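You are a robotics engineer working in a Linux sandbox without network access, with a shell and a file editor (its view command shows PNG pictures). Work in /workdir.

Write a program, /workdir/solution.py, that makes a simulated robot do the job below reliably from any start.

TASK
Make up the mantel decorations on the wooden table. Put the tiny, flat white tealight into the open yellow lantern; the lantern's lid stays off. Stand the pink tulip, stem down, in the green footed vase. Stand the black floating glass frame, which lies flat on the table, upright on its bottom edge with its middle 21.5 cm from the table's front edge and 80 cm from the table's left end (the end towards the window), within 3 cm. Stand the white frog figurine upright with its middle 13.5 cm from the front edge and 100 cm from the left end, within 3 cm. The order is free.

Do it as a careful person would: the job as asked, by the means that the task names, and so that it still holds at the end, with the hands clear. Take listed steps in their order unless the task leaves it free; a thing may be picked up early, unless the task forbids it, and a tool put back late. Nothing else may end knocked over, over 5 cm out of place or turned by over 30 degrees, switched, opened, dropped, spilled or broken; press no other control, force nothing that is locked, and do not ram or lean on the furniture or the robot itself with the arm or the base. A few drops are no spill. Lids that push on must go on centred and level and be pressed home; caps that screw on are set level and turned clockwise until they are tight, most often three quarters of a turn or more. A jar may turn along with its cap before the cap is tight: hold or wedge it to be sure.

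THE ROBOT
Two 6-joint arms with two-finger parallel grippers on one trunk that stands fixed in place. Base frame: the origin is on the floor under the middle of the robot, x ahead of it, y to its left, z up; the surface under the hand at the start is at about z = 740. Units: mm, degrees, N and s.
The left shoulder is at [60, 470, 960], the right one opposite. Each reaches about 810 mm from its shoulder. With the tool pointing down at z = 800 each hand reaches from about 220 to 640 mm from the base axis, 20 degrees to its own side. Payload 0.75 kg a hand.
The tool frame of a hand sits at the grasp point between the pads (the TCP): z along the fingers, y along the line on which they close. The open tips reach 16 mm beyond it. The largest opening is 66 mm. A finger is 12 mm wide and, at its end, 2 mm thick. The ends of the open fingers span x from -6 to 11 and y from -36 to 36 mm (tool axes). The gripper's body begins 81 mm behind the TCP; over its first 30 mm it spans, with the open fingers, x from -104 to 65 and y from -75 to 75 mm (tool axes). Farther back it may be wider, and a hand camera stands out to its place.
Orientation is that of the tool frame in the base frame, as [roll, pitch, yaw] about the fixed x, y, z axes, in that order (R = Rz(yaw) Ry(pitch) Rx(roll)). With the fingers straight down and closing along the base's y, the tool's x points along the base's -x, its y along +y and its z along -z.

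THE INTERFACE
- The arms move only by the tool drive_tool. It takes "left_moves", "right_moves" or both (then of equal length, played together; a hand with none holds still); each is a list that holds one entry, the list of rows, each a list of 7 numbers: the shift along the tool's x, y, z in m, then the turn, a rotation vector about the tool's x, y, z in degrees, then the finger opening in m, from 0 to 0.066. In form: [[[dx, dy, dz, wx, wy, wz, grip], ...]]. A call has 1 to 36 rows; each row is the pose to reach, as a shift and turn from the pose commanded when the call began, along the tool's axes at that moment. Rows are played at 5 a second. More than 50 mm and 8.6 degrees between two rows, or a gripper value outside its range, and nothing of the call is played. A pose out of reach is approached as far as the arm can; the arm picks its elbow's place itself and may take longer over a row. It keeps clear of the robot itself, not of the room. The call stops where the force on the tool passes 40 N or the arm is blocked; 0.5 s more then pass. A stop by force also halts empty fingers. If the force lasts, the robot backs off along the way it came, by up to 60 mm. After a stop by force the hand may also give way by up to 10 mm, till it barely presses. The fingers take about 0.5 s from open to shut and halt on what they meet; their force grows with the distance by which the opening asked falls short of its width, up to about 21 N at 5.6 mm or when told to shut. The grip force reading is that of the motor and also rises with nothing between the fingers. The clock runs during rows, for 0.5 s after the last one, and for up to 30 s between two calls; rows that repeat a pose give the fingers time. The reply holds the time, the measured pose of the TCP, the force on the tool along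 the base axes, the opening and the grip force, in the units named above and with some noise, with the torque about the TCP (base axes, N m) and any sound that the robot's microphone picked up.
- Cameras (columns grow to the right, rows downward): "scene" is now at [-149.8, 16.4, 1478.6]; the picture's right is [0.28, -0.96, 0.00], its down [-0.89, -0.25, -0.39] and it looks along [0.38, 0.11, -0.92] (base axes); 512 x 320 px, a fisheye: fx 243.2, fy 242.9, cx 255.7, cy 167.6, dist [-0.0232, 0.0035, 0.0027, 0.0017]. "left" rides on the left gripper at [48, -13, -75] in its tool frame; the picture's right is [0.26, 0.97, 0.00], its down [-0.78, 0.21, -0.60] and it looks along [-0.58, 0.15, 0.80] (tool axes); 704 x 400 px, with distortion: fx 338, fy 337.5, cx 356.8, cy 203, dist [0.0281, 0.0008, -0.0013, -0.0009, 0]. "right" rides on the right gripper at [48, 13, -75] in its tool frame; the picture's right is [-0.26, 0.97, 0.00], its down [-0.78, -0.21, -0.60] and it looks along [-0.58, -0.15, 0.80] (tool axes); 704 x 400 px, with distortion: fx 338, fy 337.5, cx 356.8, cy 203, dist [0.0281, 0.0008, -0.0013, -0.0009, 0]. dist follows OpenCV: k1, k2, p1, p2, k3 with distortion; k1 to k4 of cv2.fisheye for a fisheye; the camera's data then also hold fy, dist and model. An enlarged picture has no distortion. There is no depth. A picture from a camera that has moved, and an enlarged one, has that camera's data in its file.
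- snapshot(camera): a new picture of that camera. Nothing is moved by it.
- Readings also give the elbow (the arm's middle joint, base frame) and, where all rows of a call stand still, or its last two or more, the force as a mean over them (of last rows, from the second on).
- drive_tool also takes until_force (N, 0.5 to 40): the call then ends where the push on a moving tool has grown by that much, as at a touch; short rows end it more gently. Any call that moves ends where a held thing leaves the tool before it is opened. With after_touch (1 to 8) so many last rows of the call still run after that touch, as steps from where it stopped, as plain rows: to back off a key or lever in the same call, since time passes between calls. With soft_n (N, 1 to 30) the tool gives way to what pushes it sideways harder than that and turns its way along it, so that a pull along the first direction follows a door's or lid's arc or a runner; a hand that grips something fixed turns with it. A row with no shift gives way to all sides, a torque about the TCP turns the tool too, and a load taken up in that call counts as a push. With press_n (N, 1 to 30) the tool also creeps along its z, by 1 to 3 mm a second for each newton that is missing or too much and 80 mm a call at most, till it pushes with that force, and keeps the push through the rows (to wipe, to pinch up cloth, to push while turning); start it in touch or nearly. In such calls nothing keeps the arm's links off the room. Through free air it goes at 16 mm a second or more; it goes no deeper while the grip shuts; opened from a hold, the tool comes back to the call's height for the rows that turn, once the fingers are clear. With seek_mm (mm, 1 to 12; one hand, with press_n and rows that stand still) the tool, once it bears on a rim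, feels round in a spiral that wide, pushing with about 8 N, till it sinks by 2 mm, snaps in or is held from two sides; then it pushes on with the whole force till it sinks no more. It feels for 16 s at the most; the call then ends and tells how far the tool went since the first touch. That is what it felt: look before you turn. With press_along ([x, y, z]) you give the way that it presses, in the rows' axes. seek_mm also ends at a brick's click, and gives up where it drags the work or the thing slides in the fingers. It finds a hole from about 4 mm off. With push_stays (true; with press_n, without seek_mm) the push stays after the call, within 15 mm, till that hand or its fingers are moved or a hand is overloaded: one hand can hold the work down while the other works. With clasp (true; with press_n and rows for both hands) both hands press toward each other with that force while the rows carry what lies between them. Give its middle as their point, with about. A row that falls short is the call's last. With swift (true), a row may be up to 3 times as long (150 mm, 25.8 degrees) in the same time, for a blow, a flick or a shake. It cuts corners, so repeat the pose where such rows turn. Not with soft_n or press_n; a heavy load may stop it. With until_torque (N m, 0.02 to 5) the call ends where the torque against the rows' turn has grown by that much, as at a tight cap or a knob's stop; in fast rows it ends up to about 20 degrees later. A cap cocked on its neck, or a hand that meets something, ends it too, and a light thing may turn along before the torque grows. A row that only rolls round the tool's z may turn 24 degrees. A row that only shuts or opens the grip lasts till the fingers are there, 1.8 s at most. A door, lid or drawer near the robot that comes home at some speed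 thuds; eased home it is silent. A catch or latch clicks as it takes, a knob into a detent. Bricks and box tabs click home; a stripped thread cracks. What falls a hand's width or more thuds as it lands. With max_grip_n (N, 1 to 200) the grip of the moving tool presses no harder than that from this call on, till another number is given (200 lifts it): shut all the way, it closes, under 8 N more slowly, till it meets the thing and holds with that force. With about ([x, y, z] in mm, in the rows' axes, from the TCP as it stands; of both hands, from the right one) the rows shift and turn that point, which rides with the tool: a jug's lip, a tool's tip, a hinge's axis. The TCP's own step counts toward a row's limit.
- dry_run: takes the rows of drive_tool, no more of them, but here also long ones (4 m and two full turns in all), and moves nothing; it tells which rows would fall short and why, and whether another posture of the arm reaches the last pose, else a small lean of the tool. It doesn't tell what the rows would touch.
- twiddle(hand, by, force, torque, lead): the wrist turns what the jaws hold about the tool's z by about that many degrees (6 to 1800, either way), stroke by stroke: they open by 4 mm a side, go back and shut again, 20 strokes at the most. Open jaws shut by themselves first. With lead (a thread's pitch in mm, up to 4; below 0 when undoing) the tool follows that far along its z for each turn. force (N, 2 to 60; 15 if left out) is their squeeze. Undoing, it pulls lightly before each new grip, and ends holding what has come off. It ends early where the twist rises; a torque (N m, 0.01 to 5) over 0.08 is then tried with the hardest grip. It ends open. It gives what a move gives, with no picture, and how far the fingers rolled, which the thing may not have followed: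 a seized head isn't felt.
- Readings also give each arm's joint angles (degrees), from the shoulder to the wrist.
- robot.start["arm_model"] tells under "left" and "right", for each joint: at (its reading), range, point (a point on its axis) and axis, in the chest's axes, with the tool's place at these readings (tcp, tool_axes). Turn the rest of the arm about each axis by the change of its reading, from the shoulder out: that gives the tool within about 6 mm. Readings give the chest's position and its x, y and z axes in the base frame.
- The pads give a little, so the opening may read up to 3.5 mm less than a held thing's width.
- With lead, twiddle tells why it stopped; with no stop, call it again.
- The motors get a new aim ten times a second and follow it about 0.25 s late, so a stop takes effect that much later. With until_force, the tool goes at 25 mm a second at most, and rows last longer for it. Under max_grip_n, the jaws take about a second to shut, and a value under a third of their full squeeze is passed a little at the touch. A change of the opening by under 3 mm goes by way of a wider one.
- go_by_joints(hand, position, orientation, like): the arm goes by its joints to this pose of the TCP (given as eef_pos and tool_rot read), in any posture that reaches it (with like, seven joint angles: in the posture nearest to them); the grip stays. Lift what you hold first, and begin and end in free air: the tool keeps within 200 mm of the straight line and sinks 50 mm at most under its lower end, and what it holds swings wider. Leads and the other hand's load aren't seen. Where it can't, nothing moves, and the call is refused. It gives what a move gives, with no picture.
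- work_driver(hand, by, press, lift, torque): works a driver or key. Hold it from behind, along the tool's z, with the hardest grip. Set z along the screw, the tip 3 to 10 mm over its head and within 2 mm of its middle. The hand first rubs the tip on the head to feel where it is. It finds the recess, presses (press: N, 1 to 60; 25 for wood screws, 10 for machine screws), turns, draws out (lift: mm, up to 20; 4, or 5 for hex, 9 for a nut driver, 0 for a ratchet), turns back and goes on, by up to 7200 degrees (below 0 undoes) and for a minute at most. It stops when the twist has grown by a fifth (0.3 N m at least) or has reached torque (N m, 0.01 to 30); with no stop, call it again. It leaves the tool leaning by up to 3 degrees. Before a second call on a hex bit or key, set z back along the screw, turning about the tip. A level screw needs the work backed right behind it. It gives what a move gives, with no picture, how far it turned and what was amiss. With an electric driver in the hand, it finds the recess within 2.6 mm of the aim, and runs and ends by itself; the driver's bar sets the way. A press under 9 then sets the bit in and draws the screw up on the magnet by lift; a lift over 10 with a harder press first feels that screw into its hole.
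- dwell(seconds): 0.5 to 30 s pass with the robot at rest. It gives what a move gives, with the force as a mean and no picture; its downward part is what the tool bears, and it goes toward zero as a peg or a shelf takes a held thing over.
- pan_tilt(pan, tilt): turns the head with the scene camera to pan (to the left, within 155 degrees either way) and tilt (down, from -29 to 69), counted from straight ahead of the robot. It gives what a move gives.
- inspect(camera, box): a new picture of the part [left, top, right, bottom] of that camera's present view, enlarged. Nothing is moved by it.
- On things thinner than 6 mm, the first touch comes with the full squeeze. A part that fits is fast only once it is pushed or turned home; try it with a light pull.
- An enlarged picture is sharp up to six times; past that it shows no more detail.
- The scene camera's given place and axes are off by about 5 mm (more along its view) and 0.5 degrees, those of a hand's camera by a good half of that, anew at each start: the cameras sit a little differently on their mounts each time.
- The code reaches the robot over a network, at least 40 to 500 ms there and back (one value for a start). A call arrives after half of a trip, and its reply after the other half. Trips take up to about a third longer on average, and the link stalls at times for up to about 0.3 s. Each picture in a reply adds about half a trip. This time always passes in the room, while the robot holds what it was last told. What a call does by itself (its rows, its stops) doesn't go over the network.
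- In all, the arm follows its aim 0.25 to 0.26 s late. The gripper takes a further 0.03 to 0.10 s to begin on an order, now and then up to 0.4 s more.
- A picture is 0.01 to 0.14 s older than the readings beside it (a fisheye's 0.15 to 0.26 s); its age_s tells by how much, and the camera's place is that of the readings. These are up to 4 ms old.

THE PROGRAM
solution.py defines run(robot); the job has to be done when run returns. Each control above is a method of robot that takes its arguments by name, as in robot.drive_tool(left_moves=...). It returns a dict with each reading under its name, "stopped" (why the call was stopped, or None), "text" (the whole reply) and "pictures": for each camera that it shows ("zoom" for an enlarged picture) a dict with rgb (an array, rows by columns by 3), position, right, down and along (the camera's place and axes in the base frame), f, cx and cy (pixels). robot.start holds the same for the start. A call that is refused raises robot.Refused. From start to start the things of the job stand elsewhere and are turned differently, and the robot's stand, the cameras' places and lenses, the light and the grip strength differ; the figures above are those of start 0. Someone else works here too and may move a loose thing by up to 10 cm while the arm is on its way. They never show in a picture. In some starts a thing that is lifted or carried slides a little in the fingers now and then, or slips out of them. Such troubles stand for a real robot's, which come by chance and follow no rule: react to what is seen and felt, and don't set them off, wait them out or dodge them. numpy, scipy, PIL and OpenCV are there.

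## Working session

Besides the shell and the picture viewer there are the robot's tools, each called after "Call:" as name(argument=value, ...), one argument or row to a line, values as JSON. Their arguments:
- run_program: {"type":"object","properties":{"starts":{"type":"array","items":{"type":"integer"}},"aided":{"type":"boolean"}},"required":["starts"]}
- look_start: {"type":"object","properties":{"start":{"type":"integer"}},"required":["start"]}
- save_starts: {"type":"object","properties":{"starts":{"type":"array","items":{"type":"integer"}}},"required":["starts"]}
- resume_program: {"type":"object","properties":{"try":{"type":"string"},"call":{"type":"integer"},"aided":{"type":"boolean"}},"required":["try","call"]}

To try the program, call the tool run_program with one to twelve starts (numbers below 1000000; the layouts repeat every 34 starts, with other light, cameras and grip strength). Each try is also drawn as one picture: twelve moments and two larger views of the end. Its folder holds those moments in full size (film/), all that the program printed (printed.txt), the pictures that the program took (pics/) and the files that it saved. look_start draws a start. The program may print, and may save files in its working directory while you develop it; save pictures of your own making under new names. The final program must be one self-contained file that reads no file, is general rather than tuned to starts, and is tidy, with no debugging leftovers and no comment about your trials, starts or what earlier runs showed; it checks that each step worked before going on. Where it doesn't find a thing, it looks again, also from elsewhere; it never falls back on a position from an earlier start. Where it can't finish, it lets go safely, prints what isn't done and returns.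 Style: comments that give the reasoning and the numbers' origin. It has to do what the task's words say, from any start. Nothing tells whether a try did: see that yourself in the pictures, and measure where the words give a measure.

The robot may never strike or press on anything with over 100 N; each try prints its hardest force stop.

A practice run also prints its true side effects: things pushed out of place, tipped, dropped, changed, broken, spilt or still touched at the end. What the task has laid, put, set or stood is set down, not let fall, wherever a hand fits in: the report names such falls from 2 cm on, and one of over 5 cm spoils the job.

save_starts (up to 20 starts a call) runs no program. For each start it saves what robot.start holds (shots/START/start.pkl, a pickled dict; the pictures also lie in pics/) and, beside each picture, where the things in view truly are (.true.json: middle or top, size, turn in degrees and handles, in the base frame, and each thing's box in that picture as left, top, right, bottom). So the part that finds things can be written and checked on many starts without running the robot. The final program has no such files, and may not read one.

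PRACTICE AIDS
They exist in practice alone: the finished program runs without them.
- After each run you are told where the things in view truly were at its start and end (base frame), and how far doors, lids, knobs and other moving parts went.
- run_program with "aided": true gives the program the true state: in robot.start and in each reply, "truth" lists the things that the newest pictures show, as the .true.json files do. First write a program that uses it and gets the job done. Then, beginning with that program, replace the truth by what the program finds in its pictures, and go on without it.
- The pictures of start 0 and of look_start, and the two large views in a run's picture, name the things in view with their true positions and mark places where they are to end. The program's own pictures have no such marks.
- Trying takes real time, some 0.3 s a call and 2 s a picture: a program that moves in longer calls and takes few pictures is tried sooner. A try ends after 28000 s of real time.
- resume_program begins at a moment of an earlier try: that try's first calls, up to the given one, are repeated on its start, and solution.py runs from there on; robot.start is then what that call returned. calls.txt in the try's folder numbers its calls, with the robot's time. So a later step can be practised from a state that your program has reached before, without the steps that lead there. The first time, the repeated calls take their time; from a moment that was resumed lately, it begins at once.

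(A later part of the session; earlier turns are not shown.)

```bash
cd /workdir && ls && wc -l src/*.py dev/*.py && cat mk.sh && cat src/a_core.py
```

```text
__pycache__
dev
mk.sh
mont.py
pics
runs
shots
solution.py
src
start0
tab.py
   598 src/a_core.py
   184 src/b_shapes.py
   385 src/c_seeing.py
   148 src/d_room.py
   322 src/e_plans.py
   390 src/f_job.py
    30 dev/carve.py
    30 dev/col.py
    28 dev/common.py
    10 dev/ed.py
    35 dev/fit.py
    18 dev/fl.py
    36 dev/fr.py
    31 dev/frogfit.py
    50 dev/frogfit2.py
    61 dev/lib0.py
    43 dev/off.py
    52 dev/plan_all.py
    19 dev/plan_frog.py
    21 dev/reg.py
    64 dev/reg2.py
    29 dev/resume.py
    39 dev/t1.py
    27 dev/t2.py
    24 dev/t3.py
    49 dev/t4.py
    36 dev/t5.py
    15 dev/t6.py
    90 dev/wrap.py
  2864 total
cd /workdir; if [ "$1" = dev ]; then cat src/*.py dev/wrap.py > solution.py; else cat src/*.py > solution.py; fi; python -m py_compile solution.py && python -m pyflakes solution.py 2>/dev/null; wc -l solution.py
from contextlib import suppress
from itertools import product
from typing import NamedTuple

import cv2
import numpy as np
from scipy.optimize import least_squares, minimize
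from scipy.spatial.transform import Rotation

TABLE_Z = 740.0                   # height of the table top, from the robot's description
UP = np.array([0.0, 0.0, 1.0])
DOWN = np.diag([-1.0, 1.0, -1.0])  # tool axes with the fingers down, closing along y
WIDE = 66.0                       # largest opening


class Trouble(Exception):
    """A step did not work out; the caller looks again and retries or gives up."""


# ---------------------------------------------------------------- geometry

def rot_x(deg):
    c, s = np.cos(np.radians(deg)), np.sin(np.radians(deg))
    return np.array([[1, 0, 0], [0, c, -s], [0, s, c]])


def rot_y(deg):
    c, s = np.cos(np.radians(deg)), np.sin(np.radians(deg))
    return np.array([[c, 0, s], [0, 1, 0], [-s, 0, c]])


def rot_z(deg):
    c, s = np.cos(np.radians(deg)), np.sin(np.radians(deg))
    return np.array([[c, -s, 0], [s, c, 0], [0, 0, 1]])


def turn(vector):
    """Rotation matrix of a rotation vector in degrees."""
    return cv2.Rodrigues(np.radians(np.asarray(vector, float)))[0]


def turn_vector(matrix):
    return Rotation.from_matrix(matrix).as_rotvec(degrees=True)


def norm(v):
    return float(np.linalg.norm(v))


def unit(v):
    return np.asarray(v, float) / (norm(v) + 1e-12)


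def heading(v):
    return float(np.degrees(np.arctan2(v[1], v[0])))


def wrap(deg, period=360.0):
    return (deg + period / 2) % period - period / 2


def angle_between(a, b):
    return float(np.degrees(np.arccos(np.clip(unit(a) @ unit(b), -1, 1))))


def at_height(xy, z):
    return np.array([xy[0], xy[1], z], float)


class Pose(NamedTuple):
    """A place, and axes as the columns of a matrix; a @ b is b given in a's frame."""

    position: np.ndarray
    axes: np.ndarray = np.eye(3)

    def __matmul__(self, other):
        return Pose(self.apply(other.position), self.axes @ other.axes)

    def apply(self, points):
        return np.asarray(points, float) @ self.axes.T + self.position

    def local(self, points):
        return (np.asarray(points, float) - self.position) @ self.axes

    def inverse(self):
        return Pose(self.local(np.zeros(3)), self.axes.T)

    def shifted(self, shift):
        return Pose(self.position + np.asarray(shift, float), self.axes)

    def turned(self, matrix, about=None):
        about = self.position if about is None else about
        return Pose(about + matrix @ (self.position - about), matrix @ self.axes)


def lengths(vectors):
    return np.sqrt(np.einsum("ij,ij->i", vectors, vectors))


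def to_segments(points, starts, ends):
    """For each segment (rows) and point: the distance, and how far along (0 to 1) the nearest spot is."""
    way = ends - starts
    span = (way ** 2).sum(1, keepdims=True) + 1e-9
    onto = way @ points.T - (way * starts).sum(1, keepdims=True)
    along = np.clip(onto / span, 0, 1)
    square = lengths(points) ** 2 - 2 * starts @ points.T + (starts ** 2).sum(1, keepdims=True)
    return np.sqrt(np.abs(square + along * (along * span - 2 * onto))), along


def to_box(points, low, high):
    return lengths(np.maximum(0, np.maximum(low - points, points - high)))


# -------------------------------------------------------------- kinematics

# Link lengths and joint ranges are those of robot.start["arm_model"], without its locked
# third joint. The left arm is the mirror image of the right one.
UPPER_ARM = np.array([59.55, 0.0, 300.0])
FOREARM = 300.0
HAND = 199.7
JOINT_RANGE = np.array([[-175, 175], [-104, 70], [2, 178], [-175, 175], [-105, 126], [-175, 175.0]])
MIRROR = {"left": -1, "right": 1}
PARK = np.array([0.0, -45, 110, 0, 113, 0])  # hand high beside the head camera's view of the table


def shoulder(side):
    return np.array([60.0, -470.0 * MIRROR[side], 960.0])


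def chain(side, q):
    """Elbow, wrist, TCP and tool axes at the six joint angles q."""
    s = MIRROR[side]
    axes = rot_z(s * q[0]) @ rot_y(q[1])
    elbow = shoulder(side) + axes @ UPPER_ARM
    axes = axes @ rot_y(q[2])
    wrist = elbow + axes[:, 2] * FOREARM
    axes = axes @ rot_z(s * q[3]) @ rot_y(q[4]) @ rot_z(s * q[5])
    return elbow, wrist, wrist + axes[:, 2] * HAND, axes


def forward(side, q):
    return chain(side, q)[2:]


def inverse(side, tcp, axes, like):
    """Joint angles (elbow up, wrist nearest to `like`) for a pose, or None.

    Seven degrees are kept from each stop, for the joints' zero errors and friction, and the
    elbow stays bent by 14 degrees, where the arm still follows a straight line well.
    """
    s = MIRROR[side]
    wrist = tcp - axes[:, 2] * HAND - shoulder(side)
    upper = norm(UPPER_ARM)
    cosine = (wrist @ wrist - upper ** 2 - FOREARM ** 2) / (2 * upper * FOREARM)
    if not -1 < cosine < np.cos(np.radians(14)):
        return None
    bend = np.arccos(cosine)
    kink = np.degrees(np.arctan2(UPPER_ARM[0], UPPER_ARM[2]))
    lean = np.degrees(np.arctan2(np.hypot(wrist[0], wrist[1]), wrist[2])
                      - np.arctan2(FOREARM * np.sin(bend), upper + FOREARM * np.cos(bend)))
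    m = (rot_z(heading(wrist)) @ rot_y(lean + np.degrees(bend))).T @ axes
    found = []
    for flip in (1, -1):
        q = np.array([s * heading(wrist), lean - kink, np.degrees(bend) + kink,
                      s * heading(flip * m[:2, 2]),
                      flip * np.degrees(np.arccos(np.clip(m[2, 2], -1, 1))),
                      s * heading([-flip * m[2, 0], flip * m[2, 1]])])
        if np.all(q > JOINT_RANGE[:, 0] + 7) and np.all(q < JOINT_RANGE[:, 1] - 7):
            found.append(q)
    return min(found, key=lambda q: np.abs(q - like).sum()) if found else None


def straight(side, q, tcp, axes, step=15.0):
    """Joint path along a straight line from the joint angles q to a pose, or None."""
    tcp0, axes0 = forward(side, q)
    swing = turn_vector(axes0.T @ axes)
    count = int(max(norm(tcp - tcp0) / step, norm(swing) / 4)) + 1
    path = []
    for t in np.arange(1, count + 1) / count:
        nxt = inverse(side, tcp0 + t * (tcp - tcp0), axes0 @ turn(t * swing), q)
        if nxt is None or np.abs(nxt - q).max() > 25:   # out of reach, or the wrist would flip
            return None
        q = nxt
        path.append(q)
    return path


def joint_line(q0, q1, step=3.0):
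    count = int(np.abs(q1 - q0).max() / step) + 1
    return [q0 + (q1 - q0) * t for t in np.arange(1, count + 1) / count]


def joint_lag(side, q):
    """Sag and friction of the soft joints in degrees: a joint rests at command + sag -+ friction.

    The figures were fitted to the readings after to-and-fro moves of each joint. Only the
    shoulder's depend much on posture, through the torque of the arm's weight (N m).
    """
    elbow, wrist, tcp, _ = chain(side, q)
    out = rot_z(MIRROR[side] * q[0])[:, 0]
    lever = (np.array([elbow, wrist, tcp]) - shoulder(side)) @ out / 1000
    torque = lever @ [8.2, 8.0, 3.5]
    sag = np.array([0, 0.2 + 0.155 * torque, 0.5, 0, 0, 0])
    friction = np.array([0.22, 0.52 + 0.095 * abs(torque), 0.48, 0.22, 0.3, 0.2])
    return sag, friction


class Arm:
    """One arm, driven in true joint angles: the readings plus the calibrated zero errors."""

    def __init__(self, robot, side):
        self.robot, self.side = robot, side
        self.zero = np.zeros(6)    # true minus read joint angles
        self.mount = np.zeros(6)   # the hand camera's shift and turn on its mount, in tool axes
        self.drift = np.zeros(6)   # sag beyond joint_lag, learnt on the way; a load shows here
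        self.grip = WIDE
        self.command = None        # the joint command that the next rows count from
        self.trail = []            # true joint angles passed since the last grasp
        self._read(robot.start)

    def _read(self, reply):
        self.read = np.delete(np.array(reply[self.side + "_joint angles"], float), 2)
        self.width = float(reply[self.side + "_width"])
        self.force = np.array(reply[self.side + "_wrist_force"], float)

    @property
    def q(self):
        return self.read + self.zero

    @property
    def tcp(self):
        return forward(self.side, self.q)[0]

    @property
    def pose(self):
        return Pose(*forward(self.side, self.q))

    def anchor(self, q=None):
        """Make the command known, at the start and after a stop, by sending the arm where it is.

        With true joint angles q, the arm goes there by its joints instead.
        """
        read = self.read if q is None else q - self.zero
        self.command = read - joint_lag(self.side, read)[0] - self.drift
        tcp, axes = forward(self.side, self.command)
        try:
            self._read(self.robot.go_by_joints(
                hand=self.side, position=tcp.tolist(),
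                orientation=Rotation.from_matrix(axes).as_euler("xyz", degrees=True).tolist(),
                like=np.insert(self.command, 2, 0).tolist()))
        except self.robot.Refused:
            pass   # the estimate is within the joints' friction, and `drift` takes up the rest

    def _play(self, commands):
        """Send joint commands as rows of drive_tool; return why it stopped early, or None."""
        aims, commands = [self.command, *commands], []
        for a, b in zip(aims, aims[1:]):   # a row may take 50 mm and 8.6 degrees
            step = Pose(*forward(self.side, a)).inverse() @ Pose(*forward(self.side, b))
            count = int(max(norm(step.position) / 42, norm(turn_vector(step.axes)) / 7.5)) + 1
            commands += [a + (b - a) * t for t in np.arange(1, count + 1) / count]
        for first in range(0, len(commands), 36):
            part = commands[first:first + 36]
            tcp0, axes0 = forward(self.side, self.command)
            rows = []
            for q in part:
                tcp, axes = forward(self.side, q)
                rows.append([*(axes0.T @ (tcp - tcp0) / 1000).tolist(),
                             *turn_vector(axes0.T @ axes).tolist(), self.grip / 1000])
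            reply = self.robot.drive_tool(**{self.side + "_moves": [rows]})
            self._read(reply)
            self.command = part[-1]
            if reply["stopped"]:
                self.anchor()
                return reply["stopped"]
        return None

    def follow(self, path, speed=150.0, learn=True):
        """Run through true joint angles at about `speed` mm/s, leading each joint by its lag."""
        knots = np.array([self.q, *path]) - self.zero
        poses = [forward(self.side, q) for q in knots]
        # A row lasts 0.2 s. Turns count 5 mm a degree, and 30 mm a row (so 6 degrees) leaves
        # room under drive_tool's limits for the lead.
        spans = [max(norm(b[0] - a[0]), 5 * norm(turn_vector(a[1].T @ b[1])), 4 * np.abs(d).max(), 1e-6)
                 for a, b, d in zip(poses, poses[1:], np.diff(knots, axis=0))]
        length = np.r_[0, np.cumsum(spans)]
        stride = min(0.2 * speed, 30.0)
        marks = np.linspace(0, length[-1], int(length[-1] / stride) + 2)
        if length[-1] > 2 * stride > 20:   # ease in and out
            marks = np.sort(np.r_[marks, 0.3 * marks[1], marks[-1] - 0.3 * marks[1]])
        points = np.array([np.interp(marks, length, knots[:, j]) for j in range(6)]).T
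        commands, way, held = [], np.zeros(6), points[0].copy()
        for q in points[1:]:
            moving = np.abs(q - held) > 0.08   # about one step of the joints' encoders
            way[moving] = np.sign(q - held)[moving]
            held[moving] = q[moving]
            sag, friction = joint_lag(self.side, q)
            commands.append(q - sag - self.drift + way * friction)
        stopped = self._play(commands + commands[-1:])
        if stopped:
            self.trail += path[:int(np.argmin([norm(q - self.q) for q in path]))]
            raise Trouble(f"the {self.side} arm was stopped: {stopped}")
        self.trail += path
        miss = self.read - points[-1]
        if norm(self.tcp - forward(self.side, path[-1])[0]) > 22:   # twice the worst sag
            self.anchor()
            raise Trouble(f"the {self.side} arm fell short of its aim")
        if learn and np.abs(miss).max() < 3:   # more is no sag: a contact, or another posture
            self.drift = np.clip(self.drift + 0.6 * np.abs(way) * miss, -2, 2)

    def move(self, pose, speed=150.0, within=None, learn=True):
        """Go straight to a pose; with `within` (mm), correct until the TCP is that near."""
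        for _ in range(3 if within else 1):
            if within and norm(self.tcp - pose.position) <= within:
                return
            path = straight(self.side, self.q, *pose)
            if path is None:
                raise Trouble(f"the {self.side} arm cannot reach {np.round(pose.position)}")
            self.follow(path, speed, learn)

        """Tell the fingers an opening in mm; return the width they stop at."""
        self.grip = float(np.clip(opening, 0, WIDE))
        self._play([self.command] * 2)
        return self.width

    def rest(self, seconds=0.5):
        self._read(self.robot.dwell(seconds=seconds))


# ----------------------------------------------------------------- cameras

class View:
    """A picture with its camera's place; `axes` has the rows right, down and along."""

    def __init__(self, picture):
        self.rgb = np.asarray(picture["rgb"])
        self.position = np.array(picture["position"], float)
        self.axes = np.array([picture["right"], picture["down"], picture["along"]], float)
        self.focal = np.array([picture["f"], picture.get("fy", picture["f"])], float)
        self.centre = np.array([picture["cx"], picture["cy"]], float)
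        self.dist = picture.get("dist")
        self.fisheye = picture.get("model") == "fisheye"
        self.given = self.position, self.axes

    def _lens(self, xy):
        if self.dist is None:
            return xy
        k, r2 = self.dist, (xy ** 2).sum(1, keepdims=True)
        if self.fisheye:
            r = np.sqrt(r2) + 1e-9
            t = np.arctan(r)
            return xy / r * t * (1 + k[0] * t ** 2 + k[1] * t ** 4 + k[2] * t ** 6 + k[3] * t ** 8)
        skew = np.array([k[3], k[2]])
        return xy * (1 + k[0] * r2 + k[1] * r2 ** 2 + k[4] * r2 ** 3 + 2 * (xy @ skew)[:, None]) + r2 * skew

    def depth(self, points):
        return (np.atleast_2d(points) - self.position) @ self.axes[2]

    def pixels(self, points):
        local = (np.atleast_2d(points) - self.position) @ self.axes.T
        xy = np.clip(local[:, :2] / np.maximum(local[:, 2:], 1.0), -4, 4)
        return self._lens(xy) * self.focal + self.centre

    def rays(self, pixels):
        seen = (np.atleast_2d(pixels) - self.centre) / self.focal
        xy = seen.copy()
        for _ in range(6):
            xy += seen - self._lens(xy)
        return np.c_[xy, np.ones(len(xy))] @ self.axes

    def on_level(self, pixels, z):
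        return hit_level(self.position, self.rays(pixels), z)

    def shows(self, points, margin=2):
        uv = self.pixels(points)
        size = np.array(self.rgb.shape[1::-1])
        return np.all((uv >= margin) & (uv <= size - 1 - margin), axis=1) & (self.depth(points) > 10)


def hit_level(origin, rays, z):
    return origin + rays * ((z - origin[2]) / rays[:, 2])[:, None]


def sample(image, pixels):
    """Bilinear values of an image at pixels of shape (rows, columns, 2)."""
    return cv2.remap(image, pixels.astype(np.float32), None, cv2.INTER_LINEAR)


def place_hand_view(view, side, read, zero, mount):
    """True place and axes of a hand camera that was read at the joint angles `read`."""
    tcp0, axes0 = forward(side, read)
    tcp, axes = forward(side, read + zero)
    position, camera = view.given
    return (tcp + axes @ (axes0.T @ (position - tcp0) + mount[:3]),
            camera @ axes0 @ (axes @ turn(mount[3:])).T)


def place_head_view(view, error):
    position, camera = view.given
    return position + error[:3], camera @ turn(error[3:]).T


# The table map is a top view at 1 mm a pixel: rows along x, columns along y. It covers
# all of the table that the hand cameras see.
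MAP_ORIGIN = np.array([140.0, -950.0])
MAP_SHAPE = (720, 1900)


def top_view(view, origin=MAP_ORIGIN, shape=MAP_SHAPE, z=TABLE_Z):
    """The picture projected on a level plane, and where that is valid."""
    grid = np.mgrid[:shape[0], :shape[1]].reshape(2, -1).T + origin
    points = np.c_[grid, np.full(len(grid), z)]
    uv = view.pixels(points)
    valid = np.all((uv >= 2) & (uv <= np.array(view.rgb.shape[1::-1]) - 3), axis=1)
    return sample(view.rgb, uv.reshape(*shape, 2)), valid.reshape(shape)


def mosaic(tiles):
    """Head pictures joined on the table map, as one view straight down; black where none shows."""
    image = np.zeros((*MAP_SHAPE, 3), np.uint8)
    for tile in tiles:
        part, inside = top_view(tile)
        image[inside] = np.maximum(part[inside], 1)
    position = np.mean([tile.position for tile in tiles], axis=0)
    cy, cx = position[:2] - MAP_ORIGIN
    return View({"rgb": image, "position": position, "right": (0, 1, 0), "down": (1, 0, 0), "along": -UP,
                 "f": position[2] - TABLE_Z, "cx": cx, "cy": cy})


def grain(image, valid):
    """Fine detail at even contrast, so that two cameras' pictures of the wood compare."""
    weight = valid.astype(np.float32)
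    grey = np.log(image.astype(np.float32).mean(2) + 8) * weight
    fine, coarse = (cv2.GaussianBlur(grey, (0, 0), s) / (cv2.GaussianBlur(weight, (0, 0), s) + 1e-4)
                    for s in (0.9, 4))
    detail = (fine - coarse) * weight
    return detail / np.sqrt(cv2.GaussianBlur(detail ** 2, (0, 0), 6) + 0.008 ** 2)


def match_grain(view, table_grain, search, tolerance):
    """Pairs of table points, as a hand view and as the map place them; None if too few agree.

    Things that stand up from the table do not fit the plane's homography and drop out.
    """
    half = 16
    middle = view.on_level(view.centre, TABLE_Z)[0, :2] * 0.6 + view.position[:2] * 0.4
    low = np.clip(np.round(middle - MAP_ORIGIN - 380), 0, np.array(MAP_SHAPE) - 100).astype(int)
    shape = tuple(np.minimum(760, np.array(MAP_SHAPE) - low))
    image, valid = top_view(view, MAP_ORIGIN + low, shape)
    lit = image.max(2) > 0.45 * np.median(image[valid].max(1)) if valid.any() else valid
    valid &= cv2.erode(lit.astype(np.uint8), np.ones((7, 7))) > 0   # leaves out the black fingers
    own = grain(image, valid)
    filled = cv2.blur(valid.astype(np.float32), (2 * half + 1,) * 2)
    pairs = []
    for i in range(half, shape[0] - half, 20):
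        for j in range(half, shape[1] - half, 20):
            if filled[i, j] < 0.9:
                continue
            a, b = np.maximum(low + [i, j] - half - search, 0)
            c, d = low + [i, j] + half + search + 1
            score = cv2.matchTemplate(table_grain[a:c, b:d], own[i - half:i + half + 1, j - half:j + half + 1],
                                      cv2.TM_CCOEFF_NORMED)
            _, best, _, (v, u) = cv2.minMaxLoc(score)
            if best > 0.45 and 0 < u < score.shape[0] - 1 and 0 < v < score.shape[1] - 1:
                peak = [0.5 * (lo - hi) / (lo - 2 * best + hi - 1e-9)
                        for lo, hi in ((score[u - 1, v], score[u + 1, v]), (score[u, v - 1], score[u, v + 1]))]
                pairs.append([low[0] + i, low[1] + j, a + u + half + peak[0], b + v + half + peak[1]])
    if len(pairs) < 25:
        return None
    pairs = np.array(pairs).reshape(-1, 2, 2) + MAP_ORIGIN
    agree = cv2.findHomography(pairs[:, 0], pairs[:, 1], cv2.RANSAC, tolerance, maxIters=4000)[1]
    if agree is None or agree.sum() < 25:
        return None
    pairs = pairs[agree.ravel() > 0]
    return np.concatenate([pairs, np.full((len(pairs), 2, 1), TABLE_Z)], axis=2)


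class Eyes:
    """The three cameras, calibrated against each other and the arms on the table's wood grain.

    The hands lie degrees from where they are read, mostly through zero errors of the joints.
    A patch of grain seen by a hand camera and by the head camera must be one point of the
    table; from some hundred such points come the zero errors and the cameras' mounting errors.
    """

    def __init__(self, robot, arms):
        self.robot, self.arms = robot, arms
        self.error = np.zeros(6)   # the head camera's shift and turn, in base axes
        self.sightings = []
        robot.pan_tilt(pan=0, tilt=52)   # centres the table's front half; the head then stays put
        self.whole = View(robot.snapshot(camera="scene")["pictures"]["scene"])

    def _enlarge(self, camera, whole, points, least):
        """An enlarged picture round some points, of a box that is at least 2 x `least` pixels wide."""
        uv = whole.pixels(points)
        size = np.array(whole.rgb.shape[1::-1])
        half = min(max(least, np.ptp(uv, axis=0).max() / 2 + 4), size.min() / 2 - 1)
        middle = np.clip((uv.min(0) + uv.max(0)) / 2, half, size - half)
        box = [int(v) for v in (*(middle - half), *(middle + half))]
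        return View(self.robot.inspect(camera=camera, box=box)["pictures"]["zoom"])

    def zoom(self, points, least=50):
        """An enlarged head picture; 2 x 50 pixels give five times, which is 0.7 mm a pixel."""
        view = self._enlarge("scene", self.whole, points, least)
        view.position, view.axes = place_head_view(view, self.error)
        return view

    def hand(self, arm, points=None):
        """A hand camera's picture, or an enlarged one round some points."""
        def placed(view):
            view.position, view.axes = place_hand_view(view, arm.side, arm.read, arm.zero, arm.mount)
            return view

        view = placed(View(self.robot.snapshot(camera=arm.side)["pictures"][arm.side]))
        return view if points is None else placed(self._enlarge(arm.side, view, points, 50))

    def survey(self):
        """Enlarged pictures of the whole table, and the map of its grain as the head is read."""
        self.tiles = [self.zoom([260, -800, TABLE_Z])] + self.scan()
        rgb = mosaic(self.tiles).rgb
        self.grain = grain(rgb, rgb.max(2) > 0)

    def scan(self):
        """Two rows of enlarged pictures along the table; each covers some 40 cm."""
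        return [self.zoom([x, y, TABLE_Z]) for x in (660, 340) for y in (-520, 680, -220, 380, 80)]

    def sight(self, arm, view):
        """Match a hand view with the map and keep 50 of the pairs for the calibration."""
        probe = View.__new__(View)
        probe.__dict__.update(view.__dict__)
        # Six degrees are 50 mm on the table from the hands' height: search wide, then narrow.
        for search, tolerance in ((64, 4.0), (12, 2.0), (4, 1.5)):
            pairs = match_grain(probe, self.grain, search, tolerance)
            if pairs is None:
                return False
            position, axes = probe.position, probe.axes
            rays = (pairs[:, 0] - position) @ axes.T

            def misfit(x):
                seen = hit_level(position + x[:3], rays @ axes @ turn(x[3:]).T, TABLE_Z)
                return np.r_[(seen - pairs[:, 1])[:, :2].ravel(), x / 20]

            x = least_squares(misfit, np.zeros(6), loss="soft_l1").x
            probe.position, probe.axes = position + x[:3], axes @ turn(x[3:]).T
        keep = np.linspace(0, len(pairs) - 1, min(50, len(pairs))).astype(int)
        self.sightings.append((arm, arm.read.copy(), view, rays[keep], pairs[keep, 1] - self.whole.given[0]))
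        return True

    def calibrate(self):
        """Fit all errors to the sightings; return the misfit on the table in mm (rms).

        The spreads are the description's: head 5 mm and 0.5 degrees, hand cameras half of that,
        joints some degrees. Each sighting also gets 0.15 degrees of play in every joint.
        """
        sides = list(self.arms)
        spread = np.r_[5, 5, 7, [0.5] * 3, ([1, 1, 1, 2.5, 2.5, 2.5] + [2.5] * 3 + [0.25] * 3) * 2,
                       [0.15] * 6 * len(self.sightings)]
        x = np.zeros(len(spread))
        x[:30] = np.r_[self.error, np.concatenate([np.r_[self.arms[s].zero, self.arms[s].mount] for s in sides])]

        def misfit(sighting, v):
            arm, read, view, rays, head_rays = sighting
            position, axes = place_hand_view(view, arm.side, read, v[6:12] + v[18:], v[12:18])
            by_head = hit_level(self.whole.given[0] + v[:3], head_rays @ turn(v[3:6]).T, TABLE_Z)
            return (hit_level(position, rays @ axes, TABLE_Z) - by_head)[:, :2].ravel()

        for _ in range(5):   # Gauss-Newton; a match is good to 0.5 mm, stray ones are played down
            normal, slope, errors = np.diag(spread ** -2.0), x / spread ** 2, []
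            for n, sighting in enumerate(self.sightings):
                own = 6 + 12 * sides.index(sighting[0].side)
                used = np.r_[0:6, own:own + 12, 30 + 6 * n:36 + 6 * n]
                e = misfit(sighting, x[used])
                jacobian = np.array([misfit(sighting, x[used] + d) - e for d in np.eye(24) * 0.01]).T / 0.01
                weight = 4 / (1 + (e / max(0.7, 2 * np.median(np.abs(e)))) ** 2)
                normal[np.ix_(used, used)] += jacobian.T @ (jacobian * weight[:, None])
                slope[used] += jacobian.T @ (e * weight)
                errors.append(e)
            x -= np.linalg.solve(normal, slope)
        self.error = x[:6]
        for n, side in enumerate(sides):
            self.arms[side].zero, self.arms[side].mount = np.split(x[6 + 12 * n:18 + 12 * n], 2)
        for view in (self.whole, *self.tiles):
            view.position, view.axes = place_head_view(view, self.error)
        return float(np.sqrt(np.mean(np.concatenate(errors) ** 2)))


# Poses for the calibration: TCP, the fingers' lean from straight down (a rotation vector) and the
# turn about them. They vary every joint, and keep the hand 6 cm above the lantern (z = 955).
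SIGHTS = {
    "left": [((330, 480, 1060), (0, 0, 0), 0), ((260, 420, 1040), (0, 25, 0), -70),
             ((400, 300, 1040), (25, 0, 0), 60), ((400, 60, 1050), (-20, -15, 0), -30),
             ((330, 120, 1040), (0, 10, 0), -130), ((330, 330, 1060), (-30, 0, 0), 30),
             ((300, 300, 1040), (0, -30, 0), 150)],
    "right": [((300, -480, 1000), (0, 0, 0), 0), ((260, -420, 960), (0, 25, 0), 70),
              ((380, -330, 1000), (-25, 0, 0), -60), ((400, -120, 1030), (20, -15, 0), 30),
              ((330, -160, 1020), (0, 10, 0), 130), ((330, -330, 1000), (30, 0, 0), -30),
              ((300, -300, 1000), (0, -30, 0), -150)],
}
```

```bash
cd /workdir && cat src/f_job.py
```

```text
# --------------------------------------------------------------------- job

def get_ready(robot):
    """Park the arms, then calibrate them and the cameras on the table's grain."""
    arms = {side: Arm(robot, side) for side in MIRROR}
    for arm in arms.values():
        arm.anchor()
        arm.follow(joint_line(arm.q, PARK))
    eyes = Eyes(robot, arms)
    eyes.survey()
    for side, arm in arms.items():
        matched = 0
        for tcp, lean, spin in SIGHTS[side]:
            arm.follow(joint_line(arm.q, inverse(side, np.array(tcp, float), turn(lean) @ rot_z(spin) @ DOWN, arm.q)))
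            matched += eyes.sight(arm, eyes.hand(arm))
        arm.follow(joint_line(arm.q, PARK))
        if matched < 3:   # fewer do not tell six zero errors from the camera's mounting
            raise Trouble(f"the {side} hand camera could not be calibrated")
    if eyes.calibrate() > 3:
        raise Trouble("the cameras do not agree about the table")
    return eyes


class Hold:
    """A thing in a hand."""

    def __init__(self, scene, arm, thing, opening):
        self.scene, self.arm, self.thing, self.opening = scene, arm, thing, opening
        self.width, self.source = arm.width, thing.pose
        self.grasp = thing.pose.inverse() @ arm.pose
        thing.resting, arm.trail = False, [arm.q]

    def mover(self, spared=()):
        return Mover(self.scene, self.arm.side, self.width + 6, spared, self.thing, self.grasp)

    @property
    def lost(self):
        return self.arm.width < self.width / 2 - 1

    def follow(self):
        """Check that the thing is still there, and bring its pose up to date."""
        if self.lost:
            raise Trouble(f"the {self.thing.name} has slipped out of the fingers")
        self.thing.pose = self.arm.pose @ self.grasp.inverse()


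class Job:
    """The four steps, each with its check, and the moves they are made of."""

    def __init__(self, eyes):
        self.arms, self.scene = eyes.arms, Scene(eyes)
        self.hold = None
        self.worked = False   # whether a hand was at work in this round

    # Moving

    def leave(self, arm, mover):
        """Get out into open air."""
        if mover.gaps(arm.q)[1] < 30:
            arm.follow(mover.best_out(arm.q).path, 80)

    def go(self, arm, mover, goal):
        """Through open air to some joint angles."""
        self.leave(arm, mover)
        arm.follow(mover.route(arm.q, goal), 120 if self.hold else 150)
        if np.abs(arm.q - goal).max() > 10:   # rows are tool poses: the wrist may have gone the other way round
            arm.anchor(goal)
        if np.abs(arm.q - goal).max() > 10:
            raise Trouble(f"the {arm.side} arm did not take the planned posture")

    def park(self, but=None):
        for arm in self.arms.values():
            if arm is not but and np.abs(arm.q - PARK).max() > 6:
                self.go(arm, Mover(self.scene, arm.side, arm.width), PARK)

    def come_in(self, arm, mover, way, target, halt, look):
        """Go along a way to its pose, with a look at its start and `halt` steps before its end.

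        The way moves along with the target. Returns False where a look calls for a new plan:
        the target was moved, or something else has come too near.
        """
        planned, known, here = target.pose, set(self.scene.known()), len(way.path) - 1
        for stop in sorted({min(halt, here), 0} - {here} | {0}, reverse=True):
            if not look() or not known <= set(self.scene.known()):
                return False
            change = target.pose @ planned.inverse()
            poses = [change @ Pose(*forward(arm.side, q)) for q in way.path[here::-1]]
            ahead = mover.trace(arm.q, poses)
            if ahead is None or ahead[1] < min(way.gap, 8) - 3 or norm(poses[0].position - arm.tcp) > 12:
                return False
            last = max(stop, 1)   # the last step may end in a touch, and is not learnt from
            arm.follow(mover.trace(arm.q, poses[:max(here - last, 0) + 1])[0], 70)
            arm.move(poses[max(here - last, 0)], 40, within=1.2)
            here = stop
        arm.move(poses[-1], 30, learn=False)
        return True

    # Finding

    def find(self, *things):
        """Make sure of some things' places: by a close look, a look over the table, then from above."""
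        scene = self.scene
        for thing in things:
            if thing.pose is not None:
                scene.look_round(thing.pose.position, radius=1)
        if all(thing.pose is not None and thing.seen for thing in things):
            return
        self.park()
        scene.look_everywhere()
        for thing in things:
            spots = [scene.on_table(150, from_left) for from_left in range(250, 1500, 200)]
            if thing.pose is not None:
                spots = [thing.pose.position] + sorted(spots, key=lambda spot: norm(spot - thing.pose.position))
            for spot in spots:
                look = None if thing.seen else self.look_down(spot)
                for other in scene.things if look else ():
                    if other is thing or other.pose is None:
                        scene.update(other, [look])
            if not thing.seen:
                raise Trouble(f"the {thing.name} is not to be seen")

    def post(self, side, eye, point):
        """Put a hand camera at `eye`, facing a point; return its arm, or None if it cannot get there."""
        arm, way = self.arms[side], viewpoint(self.scene, side, eye, point)
        if way is None:
            return None
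        self.go(arm, Mover(self.scene, side, WIDE), way.path[-1])
        arm.set_grip(WIDE)
        return arm

    def look_down(self, point):
        """A hand camera's look from 15 cm above the lantern's height; None if no hand gets there."""
        for side in sides_by_nearness(point):
            self.park(but=self.arms[side])
            arm = self.post(side, at_height(point, TABLE_Z + LANTERN.height + 150), point)
            if arm is not None:
                return self.scene.by_hand(arm)
        return None

    def watch_vase(self):
        """Post the far hand high on its own side, where it looks across the head's line of sight."""
        side = sides_by_nearness(self.scene.vase.pose.position)[1]
        watcher = self.post(side, shoulder(side) + [420, 150 * MIRROR[side], 200],
                            self.scene.vase.pose.position + UP * 300)
        if watcher is None:
            raise Trouble("no hand can watch the vase")
        return watcher

    # Taking and letting go

    def take(self, thing, planner, widths, *others):
        """Take a thing up, with a grip of a width within `widths`; `others` are needed for its plan."""
        scene = self.scene
        stance = thing.pose and nearest_rest(thing).axes[2]
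        for _ in range(5):
            self.find(thing, *others)
            if stance is not None and thing is not scene.tulip and angle_between(stance, thing.pose.axes[2]) > 45:
                raise Trouble(f"the {thing.name} has tipped over")
            pick = planner(scene)
            arm, mover = self.arms[pick.side], Mover(scene, pick.side, pick.opening, [thing])
            self.park(but=arm)
            self.go(arm, Mover(scene, pick.side, max(arm.width, pick.opening)), pick.way.path[-1])
            arm.set_grip(pick.opening)

            def look():
                scene.look_round(arm.tcp, arm)
                return thing.pose is not None

            if self.come_in(arm, mover, pick.way, thing, 3, look):
                break
        else:
            raise Trouble(f"the {thing.name} could not be approached")
        if not widths[0] <= arm.set_grip(0) <= widths[1]:
            width = arm.width
            self.open(arm, pick.opening)
            raise Trouble(f"the fingers closed to {width:.0f} mm: that is not the {thing.name}")
        self.hold = Hold(scene, arm, thing, pick.opening)
        return self.hold

    def open(self, arm, opening):
        """Ease the grip first, so that the thing settles between the fingers, then open."""
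        if arm.grip == 0:
            arm.set_grip(arm.width + 5)
            arm.rest()
        for _ in range(3):
            if arm.set_grip(max(opening, arm.grip)) > opening - 4:
                return
        raise Trouble(f"the {arm.side} fingers do not open")

    def release(self, opening, back, resting=True):
        """Let the held thing go and draw the fingers back along themselves."""
        hold, self.hold = self.hold, None
        hold.thing.pose, hold.thing.resting = hold.arm.pose @ hold.grasp.inverse(), resting
        if resting:
            hold.thing.pose = nearest_rest(hold.thing)
        pose = hold.arm.pose
        self.open(hold.arm, opening)
        hold.arm.move(backed_off(pose, back), 40, learn=False)

    def bring(self, vessel, planner, halt, look, spared=()):
        """Bring the held thing into a vessel, with new plans while the looks call for them."""
        hold = self.hold
        for _ in range(5):
            if vessel.pose is None:
                self.scene.look_everywhere()
            way = vessel.pose and planner(self.scene, hold.arm.side, hold.grasp)
            if way is None:
                break
            self.go(hold.arm, hold.mover(), way.path[-1])
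            if self.come_in(hold.arm, hold.mover(spared), way, vessel, halt, look):
                hold.follow()
                return way
        raise Trouble(f"the {hold.thing.name} could not be brought to the {vessel.name}")

    def lay(self, spots, press):
        """Take the held thing through open air to the best of some spots and set it down there."""
        hold, arm = self.hold, self.hold.arm
        way = laying(self.scene, hold.thing, arm.side, hold.grasp, hold.opening, spots)
        if way is None:
            raise Trouble(f"there is no room to set the {hold.thing.name} down")
        self.go(arm, hold.mover(), way.path[-1])
        hold.follow()
        arm.follow(way.path[:0:-1], 70)
        arm.move(Pose(*forward(arm.side, way.path[1])), 40, within=1.5)
        arm.move(way.pose.shifted(-press * UP), 25, learn=False)
        self.release(hold.opening, 2 * STEP)
        self.park()

    def recover(self):
        """After trouble: put back what is still held, the way it came, and get the hands clear."""
        hold = self.hold
        if hold is not None:
            hold.arm.rest()
            try:
                if not hold.lost:
                    hold.arm.follow(hold.arm.trail[::-1], 80, learn=False)
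            finally:
                self.release(hold.opening, STEP)
        self.park()
        self.scene.look_everywhere()

    # The steps

    def put_tealight(self):
        scene = self.scene
        hold = self.take(scene.tealight, tealight_pick, (32, 42), scene.lantern)
        arm = hold.arm

        def look():
            hold.follow()
            scene.look_round(arm.tcp, arm, radius=150)
            return scene.lantern.pose is not None

        way = self.bring(scene.lantern, tealight_drop, 3, look)
        self.hold, scene.tealight.pose = None, scene.lantern.pose
        self.open(arm, hold.width + 5)
        arm.follow(way.path[1:], 70)

    def tealight_done(self):
        scene = self.scene
        if scene.tealight.resting and scene.tealight.pose is not None:
            return False
        self.find(scene.lantern)
        look = self.look_down(scene.lantern.pose.position)
        done = look is not None and scene.tealight_in_lantern(look)
        scene.tealight.resting, scene.tealight.pose = not done, scene.lantern.pose if done else None
        return done

    def look_at_tulip(self, watcher):
        """Measure the held tulip and what is under it; False if it hangs otherwise than was planned."""
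        scene, hold = self.scene, self.hold
        hold.follow()
        scene.look_round(hold.arm.tcp, radius=150)
        before, match = scene.tulip.pose, scene.fit_held_tulip(hold.arm, watcher)
        if not match.good:
            raise Trouble("the tulip is not seen in the fingers")
        # The cameras tell the stem's direction better, the arm the bloom's place. The neck leaves
        # 22 mm round the stem, and a third of that may be used up.
        seen = Pose(before.position, match.pose.axes)
        if norm(seen.apply(STEM_END) - before.apply(STEM_END)) > 7:
            scene.tulip.pose, hold.grasp = seen, seen.inverse() @ hold.arm.pose
            return False
        return scene.vase.pose is not None

    def put_tulip(self):
        """Where the hand has no room at the bloom, the tulip is first laid aside by its stem."""
        scene = self.scene
        self.find(scene.tulip, scene.vase)
        if cramped(scene, tulip_pick):
            with suppress(NoRoom):
                hold = self.take(scene.tulip, stem_pick, (0, 8), scene.vase)
                self.lay(tulip_berths(scene, hold.source), 0)
        self.take(scene.tulip, tulip_pick, (10, 36), scene.vase)
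        over_rim = int((VASE.height - VASE_FLOOR) / STEP) + 2
        watcher = self.watch_vase()
        self.bring(scene.vase, tulip_insertion, over_rim, lambda: self.look_at_tulip(watcher), [scene.vase])
        self.release(WIDE, 70, resting=False)

    def tulip_done(self):
        scene = self.scene
        if scene.tulip.resting and scene.tulip.pose is not None:
            return False
        self.park(but=self.arms[sides_by_nearness(scene.vase.pose.position)[1]])
        self.find(scene.vase)
        done = scene.tulip_in_vase(self.watch_vase())
        scene.tulip.resting, scene.tulip.pose = not done, scene.tulip.pose if done else None
        return done

    def set_at_place(self, hold, planner, back):
        """Carry the held thing low to its place and set it down; the soft arm gives about 1 N a mm."""
        arm = hold.arm
        carry = planner(self.scene, arm.side, hold.grasp, arm.q, hold.source)
        if carry is None:
            raise Trouble(f"the way for the {hold.thing.name} is blocked")
        arm.follow(carry.path, 60)
        hold.follow()
        arm.move((carry.goal @ hold.grasp).shifted(-2 * UP), 25, learn=False)
        self.release(hold.opening, back)

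    def stands_at(self, thing, place, upright):
        """Within 18 mm: that leaves 12 of the task's 30 for the errors of the table's edges and the fit."""
        self.park()
        self.find(thing)
        return thing.pose.axes[2, upright] > 0.9 and norm((thing.pose.position - self.scene.on_table(*place))[:2]) < 18

    def put_frame(self):
        self.set_at_place(self.take(self.scene.frame, frame_pick, (12, 23)), frame_carry, 50)

    def frame_done(self):
        return self.stands_at(self.scene.frame, FRAME_PLACE, 1)

    def put_frog(self):
        """A frog that has tipped over is stood up on the way, or first laid where there is room for that."""
        scene, frog = self.scene, self.scene.frog
        if frog.pose.axes[2, 2] > 0.9:
            self.set_at_place(self.take(frog, frog_pick, (28, 50)), frog_carry, 50)
            return
        if cramped(scene, frog_raising_pick):
            with suppress(NoRoom):
                hold = self.take(frog, frog_shifting_pick, (28, 50))
                self.lay(frog_berths(scene, hold.source), 0)
        self.take(frog, frog_raising_pick, (28, 50))
        self.lay(frog_spots(scene), 3)

    def frog_done(self):
        return self.stands_at(self.scene.frog, FROG_PLACE, 2)

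    def work(self):
        """Go over the steps until one round finds them all done; return those that are not.

        The tealight comes before the tall tulip, and the frame lies on the frog's place.
        """
        steps = {"the tealight into the lantern": (self.tealight_done, self.put_tealight),
                 "the tulip into the vase": (self.tulip_done, self.put_tulip),
                 "the frame upright at its place": (self.frame_done, self.put_frame),
                 "the frog at its place": (self.frog_done, self.put_frog)}
        self.scene.look_everywhere()
        for tries in (3, 2, 1, 0):
            self.worked = False
            left = [name for name, step in steps.items() if not self.see_to(name, *step, tries)]
            if not self.worked:
                break
        self.park()
        return left

    def see_to(self, name, done, do, tries):
        """Do a step until its check passes, that many times at the most."""
        for attempt in range(tries + 1):
            try:
                if done():
                    return True
                if attempt < tries:
                    self.worked = True
                    do()
            except Trouble as trouble:
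                print(f"Putting {name}: {trouble}.")
                self.worked = True
                self.recover()
        return False


def run(robot):
    try:
        left = Job(get_ready(robot)).work()
    except (Trouble, robot.Refused) as trouble:
        print(f"The job is not finished: {trouble}.")
        return
    print("Not done: putting " + "; ".join(left) + "." if left else "All four decorations are in place.")
```

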